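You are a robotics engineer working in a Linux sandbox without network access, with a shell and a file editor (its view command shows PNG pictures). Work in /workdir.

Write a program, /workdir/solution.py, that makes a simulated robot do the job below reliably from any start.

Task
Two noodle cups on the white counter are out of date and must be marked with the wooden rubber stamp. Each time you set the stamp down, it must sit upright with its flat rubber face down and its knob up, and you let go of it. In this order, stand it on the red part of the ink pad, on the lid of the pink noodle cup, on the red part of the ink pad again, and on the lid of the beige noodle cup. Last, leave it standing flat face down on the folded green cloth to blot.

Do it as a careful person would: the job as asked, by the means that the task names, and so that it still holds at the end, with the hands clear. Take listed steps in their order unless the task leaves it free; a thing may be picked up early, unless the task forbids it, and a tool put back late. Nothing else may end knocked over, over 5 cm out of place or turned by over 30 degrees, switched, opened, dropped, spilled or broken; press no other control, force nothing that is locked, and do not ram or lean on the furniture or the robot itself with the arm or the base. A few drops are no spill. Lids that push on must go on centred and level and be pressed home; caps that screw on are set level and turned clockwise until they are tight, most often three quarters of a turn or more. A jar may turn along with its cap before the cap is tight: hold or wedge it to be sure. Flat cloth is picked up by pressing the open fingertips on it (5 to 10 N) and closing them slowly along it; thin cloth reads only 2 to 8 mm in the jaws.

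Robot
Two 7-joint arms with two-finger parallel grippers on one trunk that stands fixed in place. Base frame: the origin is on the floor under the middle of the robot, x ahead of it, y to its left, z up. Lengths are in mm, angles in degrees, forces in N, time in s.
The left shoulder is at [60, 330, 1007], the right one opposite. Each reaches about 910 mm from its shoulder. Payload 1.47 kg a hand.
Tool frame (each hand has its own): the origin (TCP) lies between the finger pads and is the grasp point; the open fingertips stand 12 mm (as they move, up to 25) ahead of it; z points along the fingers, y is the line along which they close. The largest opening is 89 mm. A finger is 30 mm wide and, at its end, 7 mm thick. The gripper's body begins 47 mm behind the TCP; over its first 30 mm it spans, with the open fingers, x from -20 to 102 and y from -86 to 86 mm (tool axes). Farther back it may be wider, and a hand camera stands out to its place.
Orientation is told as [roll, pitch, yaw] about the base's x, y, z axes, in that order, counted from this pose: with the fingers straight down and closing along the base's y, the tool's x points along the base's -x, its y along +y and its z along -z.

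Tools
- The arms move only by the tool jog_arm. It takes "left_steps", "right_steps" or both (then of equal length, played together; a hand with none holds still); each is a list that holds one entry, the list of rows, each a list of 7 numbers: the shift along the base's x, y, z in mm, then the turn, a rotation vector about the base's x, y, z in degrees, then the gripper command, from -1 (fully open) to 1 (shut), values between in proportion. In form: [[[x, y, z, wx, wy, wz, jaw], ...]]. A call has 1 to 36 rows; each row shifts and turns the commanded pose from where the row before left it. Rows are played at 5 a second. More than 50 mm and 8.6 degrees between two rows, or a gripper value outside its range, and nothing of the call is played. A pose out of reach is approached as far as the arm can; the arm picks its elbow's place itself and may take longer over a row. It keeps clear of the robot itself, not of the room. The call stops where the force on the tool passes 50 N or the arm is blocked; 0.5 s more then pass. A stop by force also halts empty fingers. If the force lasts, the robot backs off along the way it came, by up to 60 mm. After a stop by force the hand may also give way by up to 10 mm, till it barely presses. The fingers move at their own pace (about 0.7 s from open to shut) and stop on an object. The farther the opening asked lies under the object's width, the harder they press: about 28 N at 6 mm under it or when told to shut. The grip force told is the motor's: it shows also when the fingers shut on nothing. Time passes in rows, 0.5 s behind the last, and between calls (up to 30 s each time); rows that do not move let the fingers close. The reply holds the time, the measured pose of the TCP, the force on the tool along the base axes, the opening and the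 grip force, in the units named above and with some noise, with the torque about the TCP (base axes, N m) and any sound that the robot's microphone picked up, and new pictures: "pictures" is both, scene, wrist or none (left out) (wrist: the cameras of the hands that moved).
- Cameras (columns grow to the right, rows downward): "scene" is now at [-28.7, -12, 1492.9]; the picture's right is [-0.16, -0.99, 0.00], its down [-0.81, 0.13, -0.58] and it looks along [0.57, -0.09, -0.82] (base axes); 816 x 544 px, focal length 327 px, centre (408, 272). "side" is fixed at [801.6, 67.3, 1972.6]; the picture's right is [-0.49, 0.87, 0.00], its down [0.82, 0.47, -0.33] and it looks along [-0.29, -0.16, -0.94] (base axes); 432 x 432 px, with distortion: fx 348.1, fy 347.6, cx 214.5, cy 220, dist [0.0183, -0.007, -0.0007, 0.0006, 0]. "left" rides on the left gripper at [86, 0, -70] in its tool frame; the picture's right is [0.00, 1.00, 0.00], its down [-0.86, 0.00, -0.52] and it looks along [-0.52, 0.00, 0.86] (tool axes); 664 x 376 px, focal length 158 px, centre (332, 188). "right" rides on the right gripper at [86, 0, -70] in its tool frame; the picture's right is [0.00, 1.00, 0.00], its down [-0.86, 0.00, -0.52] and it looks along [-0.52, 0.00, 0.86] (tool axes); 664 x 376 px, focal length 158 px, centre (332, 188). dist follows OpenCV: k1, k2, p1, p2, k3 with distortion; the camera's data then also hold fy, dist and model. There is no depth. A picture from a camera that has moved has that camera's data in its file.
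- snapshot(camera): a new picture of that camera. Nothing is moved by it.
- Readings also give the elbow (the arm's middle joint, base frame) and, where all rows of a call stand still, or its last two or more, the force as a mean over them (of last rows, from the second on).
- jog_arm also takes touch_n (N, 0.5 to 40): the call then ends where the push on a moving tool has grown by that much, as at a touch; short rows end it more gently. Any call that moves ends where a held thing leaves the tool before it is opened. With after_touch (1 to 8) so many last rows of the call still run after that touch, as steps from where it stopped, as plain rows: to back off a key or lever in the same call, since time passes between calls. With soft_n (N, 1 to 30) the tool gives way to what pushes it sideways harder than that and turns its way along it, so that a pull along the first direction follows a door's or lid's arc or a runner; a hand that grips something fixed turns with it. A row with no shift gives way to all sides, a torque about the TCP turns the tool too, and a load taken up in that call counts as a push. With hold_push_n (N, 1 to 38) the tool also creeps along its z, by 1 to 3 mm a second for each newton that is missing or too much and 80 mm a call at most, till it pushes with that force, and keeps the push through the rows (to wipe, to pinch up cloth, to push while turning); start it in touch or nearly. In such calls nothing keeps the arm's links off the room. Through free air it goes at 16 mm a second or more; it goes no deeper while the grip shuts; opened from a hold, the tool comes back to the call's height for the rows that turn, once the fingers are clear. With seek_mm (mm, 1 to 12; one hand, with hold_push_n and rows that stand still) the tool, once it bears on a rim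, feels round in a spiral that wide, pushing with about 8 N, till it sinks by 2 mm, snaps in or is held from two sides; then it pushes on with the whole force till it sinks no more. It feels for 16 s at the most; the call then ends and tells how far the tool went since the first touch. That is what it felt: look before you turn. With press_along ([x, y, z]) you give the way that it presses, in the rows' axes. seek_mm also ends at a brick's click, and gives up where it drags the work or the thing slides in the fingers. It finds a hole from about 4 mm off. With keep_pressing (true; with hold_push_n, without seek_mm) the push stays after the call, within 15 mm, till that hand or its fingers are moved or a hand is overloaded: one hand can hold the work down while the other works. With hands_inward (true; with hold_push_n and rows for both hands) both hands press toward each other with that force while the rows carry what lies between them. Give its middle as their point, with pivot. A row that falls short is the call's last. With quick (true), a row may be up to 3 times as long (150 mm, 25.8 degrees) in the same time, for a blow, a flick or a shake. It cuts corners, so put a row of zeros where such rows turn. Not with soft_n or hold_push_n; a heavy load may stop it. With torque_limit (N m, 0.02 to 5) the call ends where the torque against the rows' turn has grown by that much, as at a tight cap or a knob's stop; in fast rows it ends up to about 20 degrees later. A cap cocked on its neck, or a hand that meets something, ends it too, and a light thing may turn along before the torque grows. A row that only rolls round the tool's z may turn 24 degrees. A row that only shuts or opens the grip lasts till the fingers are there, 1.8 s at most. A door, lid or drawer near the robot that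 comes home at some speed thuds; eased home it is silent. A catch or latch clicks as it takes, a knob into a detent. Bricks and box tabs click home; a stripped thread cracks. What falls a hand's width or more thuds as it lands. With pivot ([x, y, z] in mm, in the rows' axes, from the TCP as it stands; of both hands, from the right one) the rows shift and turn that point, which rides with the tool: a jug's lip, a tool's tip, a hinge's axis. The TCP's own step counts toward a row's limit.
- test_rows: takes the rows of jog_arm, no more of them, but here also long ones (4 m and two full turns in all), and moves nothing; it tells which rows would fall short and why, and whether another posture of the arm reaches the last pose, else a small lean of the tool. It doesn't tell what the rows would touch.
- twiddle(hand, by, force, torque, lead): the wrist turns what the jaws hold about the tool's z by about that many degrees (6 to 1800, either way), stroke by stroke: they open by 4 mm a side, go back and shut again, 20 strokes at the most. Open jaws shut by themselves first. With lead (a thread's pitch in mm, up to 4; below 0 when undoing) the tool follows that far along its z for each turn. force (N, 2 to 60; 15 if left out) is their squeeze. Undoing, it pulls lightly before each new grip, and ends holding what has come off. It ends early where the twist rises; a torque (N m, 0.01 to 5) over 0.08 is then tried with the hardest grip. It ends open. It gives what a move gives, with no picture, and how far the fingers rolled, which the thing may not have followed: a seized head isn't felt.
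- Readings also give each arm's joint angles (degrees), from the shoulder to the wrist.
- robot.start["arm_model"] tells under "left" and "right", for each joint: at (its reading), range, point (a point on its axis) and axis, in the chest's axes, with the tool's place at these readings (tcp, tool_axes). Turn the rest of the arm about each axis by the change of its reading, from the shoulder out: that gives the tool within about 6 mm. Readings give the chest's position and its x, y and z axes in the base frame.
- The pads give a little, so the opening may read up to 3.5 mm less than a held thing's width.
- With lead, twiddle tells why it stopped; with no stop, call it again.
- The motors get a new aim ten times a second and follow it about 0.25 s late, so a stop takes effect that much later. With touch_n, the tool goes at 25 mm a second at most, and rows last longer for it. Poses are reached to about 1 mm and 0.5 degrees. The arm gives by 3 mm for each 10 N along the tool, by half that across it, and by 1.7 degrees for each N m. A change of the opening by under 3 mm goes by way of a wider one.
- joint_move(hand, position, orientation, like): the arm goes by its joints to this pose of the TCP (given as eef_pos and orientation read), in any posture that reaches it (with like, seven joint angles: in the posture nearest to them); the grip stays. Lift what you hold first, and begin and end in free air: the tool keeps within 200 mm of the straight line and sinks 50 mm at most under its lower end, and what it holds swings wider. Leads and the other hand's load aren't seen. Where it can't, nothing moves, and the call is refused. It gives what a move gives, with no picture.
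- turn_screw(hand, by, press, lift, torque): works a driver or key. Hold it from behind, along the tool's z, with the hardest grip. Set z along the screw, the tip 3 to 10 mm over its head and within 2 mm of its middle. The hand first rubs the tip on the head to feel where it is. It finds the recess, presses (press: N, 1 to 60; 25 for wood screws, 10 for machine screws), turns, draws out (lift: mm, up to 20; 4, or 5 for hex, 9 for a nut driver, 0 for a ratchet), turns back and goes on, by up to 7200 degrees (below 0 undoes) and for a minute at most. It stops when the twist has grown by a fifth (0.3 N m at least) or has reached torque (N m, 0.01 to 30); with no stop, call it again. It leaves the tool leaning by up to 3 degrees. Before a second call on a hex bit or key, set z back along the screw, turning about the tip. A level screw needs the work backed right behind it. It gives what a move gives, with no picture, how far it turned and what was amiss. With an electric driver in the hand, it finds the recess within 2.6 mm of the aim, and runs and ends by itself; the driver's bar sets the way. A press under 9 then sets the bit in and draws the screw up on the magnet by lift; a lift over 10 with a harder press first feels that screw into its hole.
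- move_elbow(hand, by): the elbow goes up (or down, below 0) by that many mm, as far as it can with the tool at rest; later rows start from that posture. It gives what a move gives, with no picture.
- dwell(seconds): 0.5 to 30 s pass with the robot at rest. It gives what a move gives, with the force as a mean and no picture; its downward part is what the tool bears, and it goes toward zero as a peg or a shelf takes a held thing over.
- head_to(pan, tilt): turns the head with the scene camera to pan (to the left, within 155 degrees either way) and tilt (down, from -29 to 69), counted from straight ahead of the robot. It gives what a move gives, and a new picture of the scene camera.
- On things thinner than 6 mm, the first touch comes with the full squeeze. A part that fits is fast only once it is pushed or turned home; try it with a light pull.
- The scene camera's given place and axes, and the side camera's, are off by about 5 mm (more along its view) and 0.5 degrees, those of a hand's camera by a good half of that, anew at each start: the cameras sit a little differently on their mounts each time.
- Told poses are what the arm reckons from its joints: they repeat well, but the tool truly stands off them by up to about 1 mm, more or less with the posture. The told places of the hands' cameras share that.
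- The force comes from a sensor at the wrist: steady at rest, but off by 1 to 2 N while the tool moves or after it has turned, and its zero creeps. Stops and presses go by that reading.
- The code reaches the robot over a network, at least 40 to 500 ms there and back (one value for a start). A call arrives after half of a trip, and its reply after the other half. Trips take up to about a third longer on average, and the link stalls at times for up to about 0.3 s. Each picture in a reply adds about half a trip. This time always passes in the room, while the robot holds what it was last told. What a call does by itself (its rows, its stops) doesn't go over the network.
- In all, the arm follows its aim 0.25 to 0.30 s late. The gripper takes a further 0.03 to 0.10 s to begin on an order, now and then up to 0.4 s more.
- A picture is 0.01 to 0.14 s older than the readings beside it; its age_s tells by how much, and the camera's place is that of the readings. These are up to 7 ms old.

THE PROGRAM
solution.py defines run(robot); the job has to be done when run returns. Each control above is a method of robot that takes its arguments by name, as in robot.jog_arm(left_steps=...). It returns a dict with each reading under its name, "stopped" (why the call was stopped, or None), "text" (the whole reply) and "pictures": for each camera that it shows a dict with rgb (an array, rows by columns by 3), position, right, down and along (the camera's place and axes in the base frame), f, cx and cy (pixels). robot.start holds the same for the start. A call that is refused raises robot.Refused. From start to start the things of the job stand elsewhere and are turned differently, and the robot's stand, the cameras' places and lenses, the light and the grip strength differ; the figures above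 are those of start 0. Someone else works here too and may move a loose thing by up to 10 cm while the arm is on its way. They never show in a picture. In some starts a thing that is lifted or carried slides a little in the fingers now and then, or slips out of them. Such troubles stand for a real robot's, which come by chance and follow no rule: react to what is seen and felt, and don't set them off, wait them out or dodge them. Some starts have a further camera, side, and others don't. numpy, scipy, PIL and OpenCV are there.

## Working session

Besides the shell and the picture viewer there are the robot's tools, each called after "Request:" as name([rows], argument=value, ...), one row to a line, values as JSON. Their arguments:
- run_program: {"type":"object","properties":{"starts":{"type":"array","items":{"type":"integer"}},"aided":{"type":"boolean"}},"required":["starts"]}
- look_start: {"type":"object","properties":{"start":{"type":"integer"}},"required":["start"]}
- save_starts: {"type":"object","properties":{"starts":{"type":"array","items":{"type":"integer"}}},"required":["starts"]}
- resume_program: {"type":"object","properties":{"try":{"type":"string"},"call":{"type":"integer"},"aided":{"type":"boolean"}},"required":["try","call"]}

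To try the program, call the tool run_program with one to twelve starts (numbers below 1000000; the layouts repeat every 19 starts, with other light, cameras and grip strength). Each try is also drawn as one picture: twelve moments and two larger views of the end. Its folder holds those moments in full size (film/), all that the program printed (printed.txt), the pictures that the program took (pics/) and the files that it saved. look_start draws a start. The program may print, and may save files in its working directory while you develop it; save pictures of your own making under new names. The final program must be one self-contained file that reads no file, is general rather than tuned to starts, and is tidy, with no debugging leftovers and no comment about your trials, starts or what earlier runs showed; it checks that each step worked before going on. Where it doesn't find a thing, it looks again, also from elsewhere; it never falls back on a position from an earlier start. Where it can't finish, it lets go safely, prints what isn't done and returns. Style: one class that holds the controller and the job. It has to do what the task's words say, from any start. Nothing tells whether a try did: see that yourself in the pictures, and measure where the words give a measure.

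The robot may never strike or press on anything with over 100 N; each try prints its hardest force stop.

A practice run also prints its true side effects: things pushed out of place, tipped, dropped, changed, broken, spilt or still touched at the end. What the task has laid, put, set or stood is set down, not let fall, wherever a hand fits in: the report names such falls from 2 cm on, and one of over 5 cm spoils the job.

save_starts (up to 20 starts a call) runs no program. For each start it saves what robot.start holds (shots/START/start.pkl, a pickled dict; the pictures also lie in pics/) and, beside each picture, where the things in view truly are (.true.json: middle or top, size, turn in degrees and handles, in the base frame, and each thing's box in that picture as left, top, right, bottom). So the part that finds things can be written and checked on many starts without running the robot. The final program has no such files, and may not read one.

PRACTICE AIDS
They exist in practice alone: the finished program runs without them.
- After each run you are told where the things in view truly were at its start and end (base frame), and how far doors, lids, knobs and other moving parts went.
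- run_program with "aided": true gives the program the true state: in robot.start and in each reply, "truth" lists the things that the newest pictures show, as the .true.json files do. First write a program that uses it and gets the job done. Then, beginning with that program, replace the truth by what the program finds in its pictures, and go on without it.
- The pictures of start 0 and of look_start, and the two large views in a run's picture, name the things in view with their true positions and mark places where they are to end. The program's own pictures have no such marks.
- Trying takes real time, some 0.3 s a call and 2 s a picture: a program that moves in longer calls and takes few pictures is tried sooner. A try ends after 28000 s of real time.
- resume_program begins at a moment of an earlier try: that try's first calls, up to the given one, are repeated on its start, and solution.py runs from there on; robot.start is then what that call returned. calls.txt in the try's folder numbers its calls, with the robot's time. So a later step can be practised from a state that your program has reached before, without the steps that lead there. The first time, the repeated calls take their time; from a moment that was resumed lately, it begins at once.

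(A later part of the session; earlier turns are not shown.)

View /workdir/my/a.png

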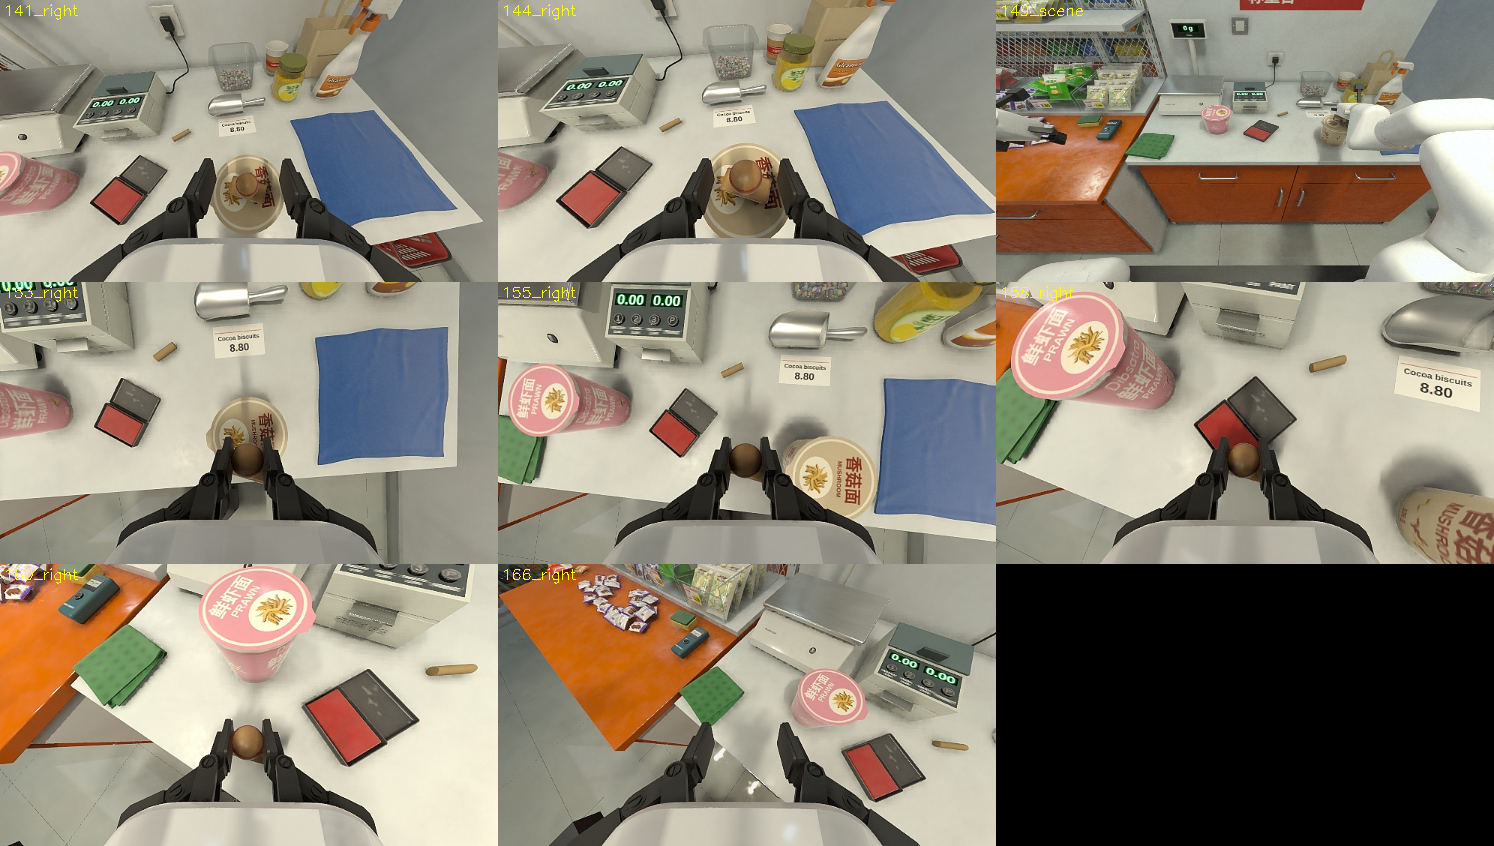

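```bash
cd /workdir && ls && cmp solution.py my/solution_033.py && wc -l solution.py src/*.py
```

```text
__pycache__
build.sh
dev
my
pics
runs
shots
solution.py
src
start0
  1347 solution.py
   298 src/a_geometry.py
   310 src/b_vision.py
   739 src/c_job.py
  2694 total
```

```bash
cd /workdir && sed -n 1,420p src/c_job.py
```

```text
# ---------------------------------------------------------------- the job

class Stamper:
    """Drives the robot through the job.

    Whatever goes wrong within a step raises RuntimeError: the hands back off, look again and
    take the step up from the state they find. LookupError ends the job.
    """

    def __init__(self, robot):
        self.robot = robot
        self.readings = robot.start
        self.jaws = dict.fromkeys(SIDE, FULL_OPENING)
        self.camera_offset = dict.fromkeys(SIDE, np.zeros(3))
        self.things = {}
        self.missing = set(TOP)
        self.doubted = {}  # where things were missed in this step, and so were looked for anew
        self.stamp = None  # its pose while it rests at a known place
        self.last_seen, self.search_radius = np.r_[WORK_AREA.mean(0), COUNTER], np.inf
        self.set_on = None  # what it was last let go on
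        self.holder = self.part = self.held = None  # hand, part in its jaws, pose in tool axes

    # -------- steps

    def run(self):
        done = 0
        try:
            self.get_ready()
            for target in STEPS[:-1]:
                self.stand_on(target)
                done += 1
            self.finish_on(STEPS[-1])
            print('Both cups are stamped and the stamp stands on the cloth.')
        except (RuntimeError, LookupError, self.robot.Refused) as trouble:
            self.give_up()
            print(f'Stopped: {trouble}. Not done: standing the stamp on the',
                  ', then the '.join(STEPS[done:]))

    def get_ready(self):
        """Takes the arms out of the head's view and finds how the hand cameras sit."""
        for hand in SIDE:
            first = self.robot.start['pictures'][hand]['rgb'] * (self.width(hand) > 87)
            self.set_jaws(hand, FULL_OPENING)
            self.rest(hand)
            picture = self.robot.snapshot(camera=hand)['pictures'][hand]
            view, brightness = make_view(picture), np.maximum(first, picture['rgb']).max(2)
            self.camera_offset[hand] = camera_offset(view, self.tool(hand), brightness)
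        self.readings = self.robot.head_to(pan=0, tilt=45)

    def stand_on(self, target):
        """Works till the stamp has been let go on the target and is seen to stand there."""
        self.doubted = {}
        for _ in range(ROUNDS_PER_STEP):
            try:
                self.find_things()
                if not self.holder:
                    if self.stamp is None:
                        self.find_stamp()
                    if self.set_on == target and self.is_on(target, self.stamp):
                        return
                    self.pick_up(target)
                if not any(self.set_down(to) or self.pass_on(to) for to in (target, 'counter')):
                    raise RuntimeError('the stamp cannot be stood up with this grip')
            except (RuntimeError, self.robot.Refused) as trouble:
                print(f'On the way to the {target}: {trouble}.')
                self.back_off()
        raise RuntimeError(f'the stamp could not be stood on the {target}')

    def finish_on(self, target):
        """The last step, looked at once more with both hands clear."""
        for _ in range(3):
            self.stand_on(target)
            for hand in SIDE:
                self.park(hand)
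            agreement, _ = fit_stamp([self.look('scene')], self.stamp, sliding(10))
            if agreement > .6 and self.is_on(target, self.stamp):
                return
            self.stamp = None
        self.stand_on(target)
        for hand in SIDE:
            self.park(hand)

    def pick_up(self, target):
        plan = self.choose_grip(target)
        if plan is None:
            self.draw_out()
            raise RuntimeError('no hand could take the stamp where it was')
        hand, part, grip = plan
        self.travel(hand, self.over_stamp(self.stamp @ grip, part))
        self.set_jaws(hand, OPENING[part])
        self.watch_stamp(hand)
        goal = self.stamp @ grip
        if self.clearance(goal, BALLS[part], margin=0) < -4:
            raise RuntimeError('there is no room for the hand at the stamp')
        self.move(hand, [self.over_stamp(goal, part)])
        self.feel_toward(hand, goal, pace=5, force=5)
        short = self.tool(hand)[2, 3] - goal[2, 3]
        if short > 7:
            raise RuntimeError('the hand met something on its way to the stamp')
        self.watch_stamp(hand)
        self.move(hand, [raised(self.stamp @ grip, short + 1 if short > 2 else 0)], pace=5)
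        self.take_hold(hand, part, self.stamp)
        lifted = raised(self.tool(hand), 20)
        self.move(hand, [lifted, shifted(lifted, self.way_from_rims())], pace=10)
        self.look('scene')

    def draw_out(self):
        """Draws a fallen stamp into the open, with the shut fingertips on its block."""
        if angle(self.stamp[:3, 2], UP) < 9:
            return
        hand, tool, pull = self.choose_pull()
        self.travel(hand, self.at_safe_height(hand, backed(tool, 50)))
        self.set_jaws(hand, 0)
        self.move(hand, [backed(tool, 50)])
        self.feel_toward(hand, raised(tool, 7), pace=5, force=3)
        if self.feel_toward(hand, raised(tool, -10), pace=1.5, force=2):
            self.play(hand, self.rows(hand, [shifted(self.tool(hand), pull)], pace=6),
                      hold_push_n=3, press_along=[0, 0, -1])
        self.move(hand, [backed(raised(self.tool(hand), 8), 50)], pace=10)
        self.park(hand)

    def set_down(self, target):
        """Stands the held stamp on the target and lets go; False if this grip doesn't allow it."""
        def goal():
            return self.things.get(target, np.eye(4)) @ spot @ inv(self.held)

        hand, spot = self.holder, self.choose_spot(target)
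        if spot is None:
            return False
        self.carry(raised(goal(), 20 - self.clearance(goal(), load_balls(self.part, self.held),
                                                      margin=12)))
        for height, tolerance in ((18, 30), (14, 12)):
            self.watch_things(hand, self.places_of(target), tolerance)
            if self.clearance(goal(), BALLS[self.part], margin=0) < -4:
                raise RuntimeError('there is no room for the hand')
            self.travel(hand, raised(goal(), height))
        self.touch_down(hand, goal())
        self.watch_things(hand, self.places_of(target), 30)
        place = self.tool(hand) @ self.held
        if not self.is_on(target, place):
            raise RuntimeError('the stamp does not sit well')
        part, self.set_on = self.part, target
        self.let_go(hand)
        self.stamp = pose((*place[:2, 3], TOP.get(target, COUNTER)), turn(z=bearing(place[:, 0])))
        self.move(hand, [self.over_stamp(self.tool(hand), part)], pace=15)
        self.watch_stamp(hand)
        return True

    def carry(self, goal):
        """Carries the stamp low, so that it cannot fall far, and minds the cups on the way."""
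        hand, cups = self.holder, self.places_of(*CUPS)
        if distance(self.tool(hand), goal) > 400:
            self.straighten_wrist(hand)
        way = self.route(hand, goal)
        low = self.low_route(way)
        if self.can_follow(hand, low[::3] + [goal]):
            way = low
        for first in range(0, len(way), 7):
            self.watch_things(hand, cups, 20)
            self.move(hand, way[first:first + 7], pace=25)

    def touch_down(self, hand, goal):
        """Lowers the stamp till it bears; a touch that comes early has to be felt twice."""
        before = np.inf
        for _ in range(3):
            if not self.feel_toward(hand, raised(goal, -18), pace=1.5, force=3):
                raise RuntimeError('the stamp met nothing to stand on')
            short = self.tool(hand)[2, 3] - goal[2, 3]
            if short < 5 or before - short < 2:
                return
            before = short
        raise RuntimeError('the stamp did not come to bear')

    def pass_on(self, target):
        """Hands the stamp to the other hand in the air; False if that is of no use."""
        giver, given = self.holder, self.part
        taker, part = OTHER[giver], NEXT_PART[given]
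        plans = self.handovers(giver, given, inv(self.held)[None], np.zeros(1), target, margin=2)
        for _, _, meeting, grip in islice(plans, 0, 24, 3):
            if self.can_follow(giver, self.route(giver, meeting @ inv(self.held))):
                self.travel(giver, meeting @ inv(self.held))
                start = backed(meeting @ grip, 140)
                if self.can_follow(taker, self.route(taker, start) + [meeting @ grip]):
                    break
        else:
            return False
        self.travel(taker, start)
        self.set_jaws(taker, OPENING[part])
        try:
            self.move(taker, [backed(meeting @ grip, 65)], pace=25)
            views = [self.look(giver), self.look(taker)]
            agreement, place = fit_stamp(views, self.tool(giver) @ self.held, (3, 3, 3, 4, 4, 4))
            if agreement < .65:
                raise RuntimeError('the second hand does not see the stamp well')
            self.held = inv(self.tool(giver)) @ place
            if not hands_fit({given: inv(self.held), part: grip}, margin=1):
                raise RuntimeError('the stamp has shifted in the fingers')
            self.move(taker, [backed(place @ grip, 55)], pace=10)
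            self.feel_toward(taker, place @ grip, pace=5, force=4)
            if distance(self.tool(taker), place @ grip) > 5:
                raise RuntimeError('the second hand met something on its way to the stamp')
            self.take_hold(taker, part, place)
        finally:
            leaver, left = (giver, given) if self.holder == taker else (taker, part)
            self.set_jaws(leaver, OPENING[left])
            self.move(leaver, [backed(self.tool(leaver), 110)], pace=20)
            self.park(leaver)
        return True

    def back_off(self):
        """Lifts the hands clear; what isn't held will be looked for anew."""
        if self.stamp is not None:
            self.last_seen, self.stamp = self.stamp[:3, 3], None
        for hand in SIDE:
            try:
                self.rise(hand)
            except (RuntimeError, self.robot.Refused) as trouble:
                print(f'While backing off: {trouble}.')

    def give_up(self):
        """Stands the stamp on the cloth or the counter, else lays it down, and clears the hands."""
        def lay_down(hand):
            self.feel_toward(hand, raised(self.tool(hand), COUNTER - self.tool(hand)[2, 3]), 3, 3)
            self.let_go(hand)

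        actions = (lambda: self.holder and 'cloth' not in self.missing and self.set_down('cloth'),
                   lambda: self.holder and self.set_down('counter'),
                   lambda: self.holder and lay_down(self.holder),
                   lambda: self.holder == 'left' or self.park('left'),
                   lambda: self.holder == 'right' or self.park('right'))
        for action in actions:
            try:
                action()
            except (RuntimeError, LookupError, self.robot.Refused) as trouble:
                print(f'While clearing up: {trouble}.')
            self.back_off()

    # -------- looking

    def look(self, camera):
        """Takes a picture and brings the places of the things, and of a held stamp, up to date."""
        view = make_view(self.robot.snapshot(camera=camera)['pictures'][camera])
        if camera in SIDE:
            view['position'] += self.tool(camera)[:3, :3] @ self.camera_offset[camera]
        for hand in SIDE:
            parts = [box_points(box) for box in hand_boxes(self.width(hand))]
            cover(view, hand, parts[:8], self.tool(hand), brightest=.42)
            cover(view, hand, parts[8:], self.tool(hand))
        if camera == self.holder and self.part == 'knob':
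            if apply(inv(self.held), HAND_CAMERA[None])[0, 2] > 70:  # the wood shows, not the ink
                self.refit_held(view)
        stamp = self.tool(self.holder) @ self.held if self.holder else self.stamp
        if stamp is not None:
            cover(view, 'stamp', SHAPES['stamp'], stamp)
        view['seen'] = set()
        for name in (*CUPS, 'ink pad', 'cloth'):
            last = self.things.get(name)
            place = locate(view, name, last)
            farness = np.inf if place is None else range_to(view, name, place)
            if farness < (520 if camera in SIDE else 2000):
                view['seen'].add(name)
                if last is None or farness < 400 or distance(place, last) > 25:
                    self.things[name] = place
            if name in CUPS and name in self.things:
                cover(view, name, SHAPES[name], self.things[name])
        self.missing -= view['seen']
        view['plain'] += 1
        for name in set(self.things) - {'cloth'}:
            view['plain'] &= 1 - grown(silhouette(view, SHAPES[name], self.things[name]), 5)
        return view

    def refit_held(self, view):
        """Follows the stamp when it has slid in the fingers, or has swung round its knob."""
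        def fitted(guess, scale=1):
            agreement, place = fit_stamp([view], guess, scale * np.array((2, 1, 2, 5, 5, 5)),
                                         axes=tool[:3, :3], pivot=HOLD['knob'])
            return agreement * (distance(place @ knob, believed @ knob) < 12), place

        tool, knob = self.tool(self.holder), pose(HOLD['knob'])
        believed = tool @ self.held
        first, place = fitted(believed)
        agreement, place = (first, place) if first > .8 else fitted(believed, 3)
        if max(first, agreement) < .7:
            swung = pose((believed @ knob)[:3, 3], tool[:3, :3]) @ SWINGS @ inv(knob)
            likely = sorted(swung, key=lambda guess: -match(view, 'stamp', guess))[:4]
            agreement, place = max(map(fitted, likely), key=lambda pair: pair[0])
        if agreement > .8 and (twist(place, believed) > 3.5 or distance(place, believed) > 4):
            self.held = inv(tool) @ place

    def watch_stamp(self, hand):
        agreement, place = fit_stamp([self.look(hand)], self.stamp, sliding(5))
        if agreement < GOOD_MATCH or distance(place, self.stamp) > 12:
            raise RuntimeError('the stamp is not where it was')
        self.stamp = place

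    def places_of(self, *names):
        return {name: self.things[name] for name in names if name in self.things}

    def watch_things(self, hand, places, tolerance):
        """Looks whether those of these things that are near the hand are still at their places."""
        view = self.look(hand)
        for name, last in places.items():
            if distance(last, self.tool(hand)) > 320:
                continue
            confirmed = name in self.doubted and distance(self.doubted[name], last) < 15
            if not (confirmed or name in view['seen'] or match(view, name, last, .12, 1) > .5):
                self.doubted[name] = last
                self.missing.add(name)
                raise RuntimeError(f'the {name} is not seen where it was')
            if distance(self.things[name], last) > tolerance or twist(self.things[name], last) > 15:
                raise RuntimeError(f'the {name} has been moved')

    def is_on(self, target, stamp):
        """Whether a stamp at this pose stands upright with all its face on the target."""
        if angle(stamp[:3, 2], UP) > 9:
            return False
        if target not in self.things:
            return True
        face = apply(inv(self.things[target]) @ stamp, RUBBER)
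        limit = {'ink pad': (50, 31, 0), 'cloth': (76, 76, 0)}.get(target, (0, 0, 60))
        return outside(face, np.eye(4), limit).max() <= 0 and abs(face[:, 2].mean()) < 25

    def views_around(self, point):
        """Pictures from one place after another."""
        for hand in SIDE:
            if not self.is_parked(hand):
                yield self.look(hand)
        for hand in SIDE:
            if hand != self.holder:
                self.park(hand)
        yield self.look('scene')
        if 'side' in self.robot.start['pictures']:
            yield self.look('side')
        for shift in ((0, 150), (0, -150), (70, 0), (0, 400), (0, -400), (0, 650), (0, -650)):
            spot = np.r_[point[:2] + shift, COUNTER]
            if -600 < spot[1] < 420:
                hand = self.move_to_view(spot)
                if hand:
                    yield self.look(hand)

    def move_to_view(self, point, close=False, earlier=()):
        """Points a hand camera at a point from a new side; gives the hand, None if none can."""
        hand = self.holder or ('left' if point[1] > 200 else 'right')
        self.park(OTHER[hand])
        tools = np.array([pose(point, aim(bearing(point - SHOULDER[hand]), tilt))
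                          @ pose((24, aside, -way)) for tilt in (18, 30, 42, 54, 66)
                          for aside in (0, 50, -50) for way in (100, 140, 190, 240, 300, 370)])
        cameras = apply(tools, HAND_CAMERA[None])[:, 0]
        costs = strain(hand, tools) + norm(cameras - point, axis=1) / 25
        costs[self.lack_of_height(hand, tools, high=not close) > 0] = np.inf
        for view in earlier:
            costs[angle(cameras - point, view['position'] - point) < 15] = np.inf
        sights = point + (cameras - point) * (LID - point[2]) / (cameras[:, 2:] - point[2])
        for cup in set(CUPS) & set(self.things) if point[2] < LID else ():
            costs += np.maximum(30 - outside(sights, self.things[cup], FOOTPRINT[cup]), 0) / 5
        for index in best_first(costs, 7):
            if self.can_follow(hand, self.route(hand, tools[index])):
                self.travel(hand, tools[index])
                return hand
        return None

    def find_things(self):
        if self.missing:
            known = [self.things[name][:3, 3] for name in self.missing if name in self.things]
            for _ in self.views_around(known[0] if known else self.last_seen):
                if not self.missing:
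                    return
            raise LookupError('not found: the ' + ', the '.join(sorted(self.missing)))

    def find_stamp(self):
        """Inspects what looks like the stamp in one picture after another, nearer things first."""
        rejected = []
        for view in self.views_around(self.last_seen):
            found, tried = search_stamp([view], self.things, self.last_seen, self.search_radius), []
            found.sort(key=lambda pair: distance(pair[1], pose(self.last_seen)) / 1500 - pair[0])
            for agreement, place in found:
                fresh = (all(distance(place, other) > 90 for other in tried)
                         and sum(distance(place, other) < 60 for other in rejected) < 2)
                if agreement > .55 and fresh and len(tried) < 2:
                    if self.inspect(place):
                        return
                    tried.append(place)
            rejected += tried
        raise LookupError('the stamp is not to be found within reach')

    def inspect(self, place):
        """Looks at a place from two sides, then closer if in doubt; tells if the stamp is there."""
        agreement = 0
        for close in (False, True):
            point, views = apply(place, MIDDLE[None])[0], []
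            for _ in range(2):
                hand = self.move_to_view(point, close, views)
                views += [self.look(hand)] if hand else []
            if views:
                agreement, place = stamp_near(views, self.things, point)
            if agreement < .5 or (agreement > .82 and angle(place[:3, 2], UP) < 1):
                break
            self.stamp = place
        self.stamp = place if agreement > GOOD_MATCH else None
        return self.stamp is not None

    # -------- planning

    def choose_grip(self, target):
        """The hand, the stamp's part and the grip that get the stamp to the target most easily."""
        picks = {(hand, part): self.picks(hand, part) for hand in SIDE for part in GRIPS}
        for to, plans in product((target, 'counter'), (self.direct_plans, self.handover_plans)):
            options = plans(picks, to)
            for index in best_first(np.array([option[0] for option in options])):
                _, hand, part, grip, end = options[index]
                self.park(OTHER[hand])
                tool = self.stamp @ grip
                way = self.route(hand, self.over_stamp(tool, part)) + [tool]
                if self.can_follow(hand, way + self.route(hand, end, tool, (part, inv(grip)))):
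                    return hand, part, grip
        return None

    def choose_pull(self):
        """A way to draw the resting stamp toward open space: hand, tool pose and shift."""
        pulls = np.array([turn(z=way) @ [length, 0, 0]
```

```bash
cd /workdir && sed -n 420,740p src/c_job.py
```

```text
        pulls = np.array([turn(z=way) @ [length, 0, 0]
                          for way in range(0, 360, 15) for length in (40, 75)])
        swept = apply(self.stamp, STAMP_POINTS) + np.multiply.outer((.3, .6, 1), pulls)[:, :, None]
        into_pad = np.maximum(-outside(swept, self.things['ink pad'], OPEN_PAD).min(-1), 0)
        pull = pulls[(self.crowding(swept.mean(2)) + 6 * into_pad).sum(0).argmin()]
        tools = pointing_at(upper_side(self.stamp))
        gap = np.min([cup_gap(self.things[cup], shifted(tools, part * pull), SHUT_BALLS)
                      for cup in CUPS for part in (0, .5, 1)], axis=0)
        free = (gap > 0) & (self.clearance(backed(tools, 50), SHUT_BALLS) > 0)
        free &= self.clearance(tools, SHUT_BALLS, margin=-np.inf) > 0
        costs = np.array([strain(hand, tools) + np.maximum(10 - gap, 0) / 2 for hand in SIDE])
        for index in best_first(np.where(free, costs, np.inf)):
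            hand, tool = list(SIDE)[index // len(tools)], tools[index % len(tools)]
            self.park(OTHER[hand])
            way = self.route(hand, backed(tool, 50)) + [tool, shifted(tool, pull)]
            if self.can_follow(hand, way):
                return hand, tool, pull
        raise RuntimeError('no hand can get at the stamp')

    def way_from_rims(self):
        """The shift that takes the held stamp out from under the overhanging rim of a cup."""
        points, shift = apply(self.tool(self.holder) @ self.held, STAMP_POINTS), np.zeros(3)
        for cup in self.places_of(*CUPS).values() if points[:, 2].min() < LID - 20 else ():
            nearest = min((points - cup[:3, 3]) * [1, 1, 0], key=norm)
            shift += unit(nearest) * max(82 - norm(nearest), 0)
        return shift

    def picks(self, hand, part):
        """The grips that can take the stamp where it rests, and their costs."""
        grips, costs = GRIPS[part]
        tools = self.stamp @ grips
        lift = np.maximum(-self.clearance(tools, BALLS[part]), 0)
        tools = raised(tools, lift)
        tight = self.clearance(tools, BALLS[part], margin=9) < -1
        upright = self.stamp[2, 2] > .9
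        costs = costs + strain(hand, tools, LID + (95 if upright else 50)) + lift / 5 + 2 * tight
        costs += 2 if self.is_parked(hand) else (twist(tools, self.tool(hand)) / 120) ** 2
        level = np.abs(tools[:, 2, 1]) < .55
        usable = np.isfinite(costs) & level & (lift < (1 if upright else 9))
        return inv(self.stamp) @ tools[usable], costs[usable]

    def direct_plans(self, picks, target):
        options = []
        for (hand, part), (grips, costs) in picks.items():
            placings = self.placings(hand, part, grips, target)
            for grip, cost, ends, more in zip(grips, costs, *placings):
                options.append((cost + more.min(), hand, part, grip, ends[more.argmin()]))
        return options

    def handover_plans(self, picks, target):
        options = []
        for (hand, part), (grips, costs) in picks.items():
            handovers = self.handovers(hand, part, grips, costs, target, margin=5)
            for cost, grip, meeting, _ in islice(handovers, 12):
                options.append((cost, hand, part, grip, meeting @ grip))
        return options

    def handovers(self, giver, part, grips, costs, target, margin):
        """Ways to pass the stamp on, best first: cost, first grip, stamp's pose, second grip."""
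        taker, next_part = OTHER[giver], NEXT_PART[part]
        takes, later = GRIPS[next_part]
        placing = self.placings(taker, next_part, takes, target)[1].min(1)
        if target == 'counter' and next_part != 'knob':  # it can be handed back by the knob
            placing = np.minimum(placing, 30)
        later = later + placing
        takes, later = takes[np.isfinite(later)], later[np.isfinite(later)]
        meetings = np.array([pose((self.middle_x(), y, LID + 85) - axes @ MIDDLE, axes)
                             for y in (-110, -20, 70) for axes in PASSING])
        giving = costs[:, None] + strain(giver, meetings @ grips[:, None])
        taking = later[:, None] + strain(taker, meetings @ takes[:, None])
        taking += 4 * (1 - meetings[:, 2, 2])
        least = np.array([(row + taking).min(1) for row in giving])
        for index in np.argsort(least, axis=None)[:min(np.isfinite(least).sum(), 3000)]:
            first, second = np.unravel_index(index, least.shape)
            pair = {part: grips[first], next_part: takes[second]}
            if hands_fit(pair, margin):
                meeting = meetings[(giving[first] + taking[second]).argmin()]
                room = min(self.clearance(meeting @ pair[p], BALLS[p], LID + 22) for p in pair)
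                meeting = raised(meeting, max(-room, -20))
                yield least[first, second], grips[first], meeting, takes[second]

    def choose_spot(self, target):
        """Where on the target, in its frame, the held stamp is best stood; None if nowhere."""
        hand = self.holder
        (tools,), (costs,) = self.placings(hand, self.part, inv(self.held)[None], target, slack=3)
        for index in best_first(costs + (twist(tools, self.tool(hand)) / 120) ** 2, 8):
            if self.can_follow(hand, self.route(hand, tools[index])):
                return inv(self.things.get(target, np.eye(4))) @ tools[index] @ self.held
        return None

    def placings(self, hand, part, grips, target, slack=0):
        """For each grip, the tool poses that stand the stamp on the target, and their costs.

        Slack (mm) eases the limits for a stamp in hand, which never sits quite as planned.
        """
        spots, costs = self.spots(hand, target, slack)
        tools = spots @ grips[:, None]
        costs = costs + strain(hand, tools)
        fair = costs < costs.min(1, keepdims=True) + 10
        for margin, penalty in ((11, 3), (4 - slack, np.inf)):
            tight = self.clearance(tools[fair], BALLS[part], margin=margin) < -slack
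            costs[fair] += np.where(tight, penalty, 0)
        return tools, np.where(fair, costs, np.inf)

    def spots(self, hand, target, slack):
        """Poses of the stamp standing on the target, and their costs."""
        if target == 'ink pad':
            options = [(self.things[target] @ pose(rotation=turn(z=half + skew)), (skew / 12) ** 2)
                       for half in (0, 180) for skew in (0, -8, 8, -16, 16)]
        elif target == 'counter':
            points = np.array([(self.middle_x() + x, y, COUNTER)
                               for x in (-50, 0, 50) for y in range(-300, 301, 60)])
            costs = (points[:, 1] / 150) ** 2 + self.crowding(points)
            options = [(pose(points[index], turn(z=yaw)), costs[index])
                       for index in np.argsort(costs)[:3] for yaw in range(0, 360, 20)]
        else:
            middle = self.things[target][:3, 3]
            outward = bearing(middle - SHOULDER[hand])
            inward, leeway = turn(z=outward) @ [-1, 0, 0], 30 if target == 'cloth' else 12
            # Before the long way to the cloth, the block is best left square to the arm.
            square = 3 * (target == STEPS[-2])
            options = [(pose(middle + nearer * inward, turn(z=outward + yaw)),
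                        2 * (nearer / leeway) ** 2 + square * np.cos(np.radians(yaw)) ** 2)
                       for nearer in sorted({0, leeway, leeway + 3 * slack})
                       for yaw in range(0, 360, 15)]
        return np.array([spot for spot, _ in options]), np.array([cost for _, cost in options])

    def middle_x(self):
        """A depth that lies well within the counter."""
        return np.mean([place[0, 3] for place in self.things.values()])

    def crowding(self, points):
        """How badly the stamp would be placed at these points: near a thing or an edge."""
        near = 0
        for name, place in self.things.items():
            gap = outside(points, place, OPEN_PAD if name == 'ink pad' else FOOTPRINT[name])
            near += np.maximum((88 if name in CUPS else 40) - gap, 0)
        (front, back), x = self.free_strip(), points[..., 0]
        return near + 4 * np.abs(x - np.clip(x, front + 70, back - 50))

    def free_strip(self):
        """The depths between which the things show that there is free counter."""
        corners = np.vstack([apply(place, SHAPES[name][0]) for name, place in self.things.items()])
        return corners[:, 0].min(), corners[:, 0].max()

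    def clearance(self, tools, balls, floor=COUNTER, margin=4, mind_stamp=False):
        """How far each tool pose could sink before these balls meet the floor or a thing."""
        obstacles = [(place, FOOTPRINT[name], TOP[name]) for name, place in self.things.items()]
        if mind_stamp and self.stamp is not None:
            middle = pose(apply(self.stamp, MIDDLE[None])[0])
            obstacles.append((middle, (0, 0, 60), apply(self.stamp, STAMP_POINTS)[:, 2].max() + 14))
        points, radii = apply(tools, balls[:, :3]), balls[:, 3]
        under = np.full(points.shape[:-1], floor)
        for place, footprint, top in obstacles:
            under[(outside(points, place, footprint) < radii + margin) & (under < top)] = top
        return (points[..., 2] - radii - under).min(-1)

    def over_stamp(self, tool, part):
        return raised(tool, max(-self.clearance(tool, BALLS[part], mind_stamp=True), 0))

    def lack_of_height(self, hand, tools, load=None, high=True):
        """How far tool poses lie under the height for travel, either far (high) or near."""
        load = load or (hand == self.holder and (self.part, self.held))
        floor = LID + 20 if high else COUNTER + 6
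        if load:
            return -self.clearance(tools, load_balls(*load), floor)
        if self.stamp is None and not self.holder:  # it might stand on a lid
            floor = LID + 88
        return -self.clearance(tools, BALLS['knob'], floor, mind_stamp=True)

    def at_safe_height(self, hand, tool):
        return raised(tool, max(self.lack_of_height(hand, tool), 0))

    def route(self, hand, goal, start=None, load=None):
        """Poses that lead up, across and down to the goal, clear of the things."""
        start = self.tool(hand) if start is None else start
        middle = (start[:3, 3] + goal[:3, 3]) / 2
        easy, stops = pose(middle, easy_pose(hand, middle)), [start, goal]
        if twist(start, goal) > 30 and max(twist(start, easy), twist(goal, easy)) > 100:
            stops.insert(1, easy)  # the wrist cannot turn all the way round
        way = np.vstack([between(a, b) for a, b in zip(stops, stops[1:])])
        far = norm((goal - start)[:2, 3]) > 70
        level = (way[:, 2, 3] + self.lack_of_height(hand, way, load, high=far)).max()
        return [raised(stop, max(level - stop[2, 3], 0)) for stop in stops] + [goal]

    def low_route(self, route):
        """A route for the held stamp, bent and lowered so that a fall would do least harm."""
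        way = route[:1]
        for a, b in zip(route, route[1:-1]):
            way += between(a, b, 2 + int(max(distance(a, b) / 22, twist(a, b) / 7)))[1:]
        index = np.arange(len(way))
        waves = np.sin(np.outer((1, 2), np.pi * index / index[-1]))
        bends = np.array(list(product(range(-125, 151, 25), (0, -25, 25, -50, 50)))) @ waves
        ways = np.array([shifted(way, np.outer(bend, (1, 0, 0))) for bend in bends])
        margin = np.minimum(8 + 12 * np.minimum(index, index[::-1]), 44)[:, None]
        room = self.clearance(ways, load_balls(self.part, self.held), TOP['ink pad'], margin)
        ways[..., 2, 3] = maximum_filter1d(ways[..., 2, 3] - room + 14, 3)
        stamps = (ways @ self.held)[..., :3, 3]
        (front, back), x, fall = self.free_strip(), stamps[..., 0], stamps[..., 2] - COUNTER
        harm = (.15 + fall / 350 + 1.5 * np.maximum(1 - (x - front) / (1.6 * fall + 40), 0)
                + np.maximum(x - back + 50, 0) / 30)
        costs = (harm[:, 1:] * distance(ways[:, 1:], ways[:, :-1])).sum(1)
        costs += 5 * strain(self.holder, ways[:, 1:-1]).max(1, initial=0)
        return [*ways[costs.argmin()], route[-1]] if np.isfinite(costs.min()) else route

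    # -------- moving

    def tool(self, hand):
        axes = Rotation.from_euler('xyz', self.readings[f'{hand}_orientation'], degrees=True)
        return pose(self.readings[f'{hand}_eef_pos'], axes.as_matrix() @ UNTURNED_TOOL)

    def width(self, hand):
        return self.readings[f'{hand}_gripper_width']

    def is_parked(self, hand):
        return distance(self.tool(hand), PARKED[hand]) < 20

    def rows(self, hand, poses, pace, spin=7.5):
        """Rows that lead through the poses, by at most pace mm and spin degrees each."""
        rows, at = [], self.tool(hand)
        for goal in poses:
            step = step_between(at, goal)
            count = int(np.ceil(max(norm(step[:3]) / pace, norm(step[3:]) / spin) - 1e-4))
            rows += [[*(step / count).tolist(), self.jaw_command(hand)] for _ in range(count)]
            at = goal
        return rows or [self.still_row(hand)]

    def jaw_command(self, hand):
        return 1 - 2 * self.jaws[hand] / FULL_OPENING

    def still_row(self, hand):
        return [0] * 6 + [self.jaw_command(hand)]

    def can_follow(self, hand, poses):
        try:
            reply = self.robot.test_rows(**{f'{hand}_steps': [self.rows(hand, poses, 150, 35)]})
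        except self.robot.Refused:
            return False
        return 'fall short' not in reply['text']

    def play(self, hand, rows, **options):
        """Plays rows and minds the held stamp; gives the reason if they were stopped."""
        for first in range(0, len(rows), 36):
            steps = {f'{hand}_steps': [rows[first:first + 36]]}
            self.readings = self.robot.jog_arm(**steps, **options)
            stopped = self.readings['stopped']
            if self.holder and self.width(self.holder) < WIDTH[self.part] - 8:
                self.readings = self.robot.dwell(seconds=1.5)
                if self.width(self.holder) < 8:
                    self.let_go(self.holder)
                    raise RuntimeError('the stamp slipped out of the fingers')
            if stopped:
                return stopped
        return None

    def move(self, hand, poses, pace=15, tolerance=8):
        stopped = self.play(hand, self.rows(hand, poses, pace) + [self.still_row(hand)])
        if stopped or distance(self.tool(hand), poses[-1]) > tolerance:
            raise RuntimeError(stopped or f'the {hand} hand did not reach its aim')

    def feel_toward(self, hand, goal, pace, force):
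        """Moves slowly till the goal or a touch; tells whether it touched."""
        return bool(self.play(hand, self.rows(hand, [goal], pace), touch_n=force))

    def travel(self, hand, goal, tolerance=8):
        if hand != self.holder:
            self.jaws[hand] = OPENING['knob']
        self.move(hand, self.route(hand, goal), 25 if hand == self.holder else 42, tolerance)

    def rise(self, hand):
        goal = self.at_safe_height(hand, self.tool(hand))
        if distance(goal, self.tool(hand)) > 2:
            self.move(hand, [goal], pace=20, tolerance=40)

    def straighten_wrist(self, hand):
        """A wrist that is bent backward shortens the reach: tips the hand down on the spot."""
        if self.readings[f'{hand}_joint angles'][5] < 0:
            here = self.tool(hand)[:3, 3]
            self.travel(hand, self.at_safe_height(hand, pose(here, easy_pose(hand, here))))

    def park(self, hand):
        if not self.is_parked(hand):
            self.travel(hand, PARKED[hand], tolerance=np.inf)
            self.rest(hand)

    def rest(self, hand):
        """Brings an arm that is in free air to its parking place, in its usual posture."""
        axes = Rotation.from_matrix(PARKED[hand][:3, :3] @ UNTURNED_TOOL)
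        try:
            self.readings = self.robot.joint_move(
                hand=hand, position=PARKED[hand][:3, 3].tolist(), like=REST_POSTURE,
                orientation=axes.as_euler('xyz', degrees=True).tolist())
        except self.robot.Refused:
            self.travel(hand, PARKED[hand], tolerance=60)

    def set_jaws(self, hand, opening):
        self.jaws[hand] = opening
        if abs(self.width(hand) - opening) > 3:
            self.play(hand, [self.still_row(hand)])

    def take_hold(self, hand, part, stamp):
        self.set_jaws(hand, 0)
        if abs(self.width(hand) - WIDTH[part]) > 5:
            self.set_jaws(hand, OPENING[part])
            raise RuntimeError(f'the jaws did not close on the {part}')
        held = inv(self.tool(hand)) @ stamp
        held[1, 3] -= apply(held, HOLD[part][None])[0, 1]  # the jaws centre what they hold
        self.holder, self.part, self.held = hand, part, held
        self.stamp = self.set_on = None
        self.search_radius = 400

    def let_go(self, hand):
        self.last_seen, self.holder = self.tool(hand)[:3, 3], None
        self.set_jaws(hand, OPENING[self.part])
        if self.width(hand) < WIDTH[self.part] + 10:
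            self.set_jaws(hand, FULL_OPENING)


def run(robot):
    Stamper(robot).run()
```

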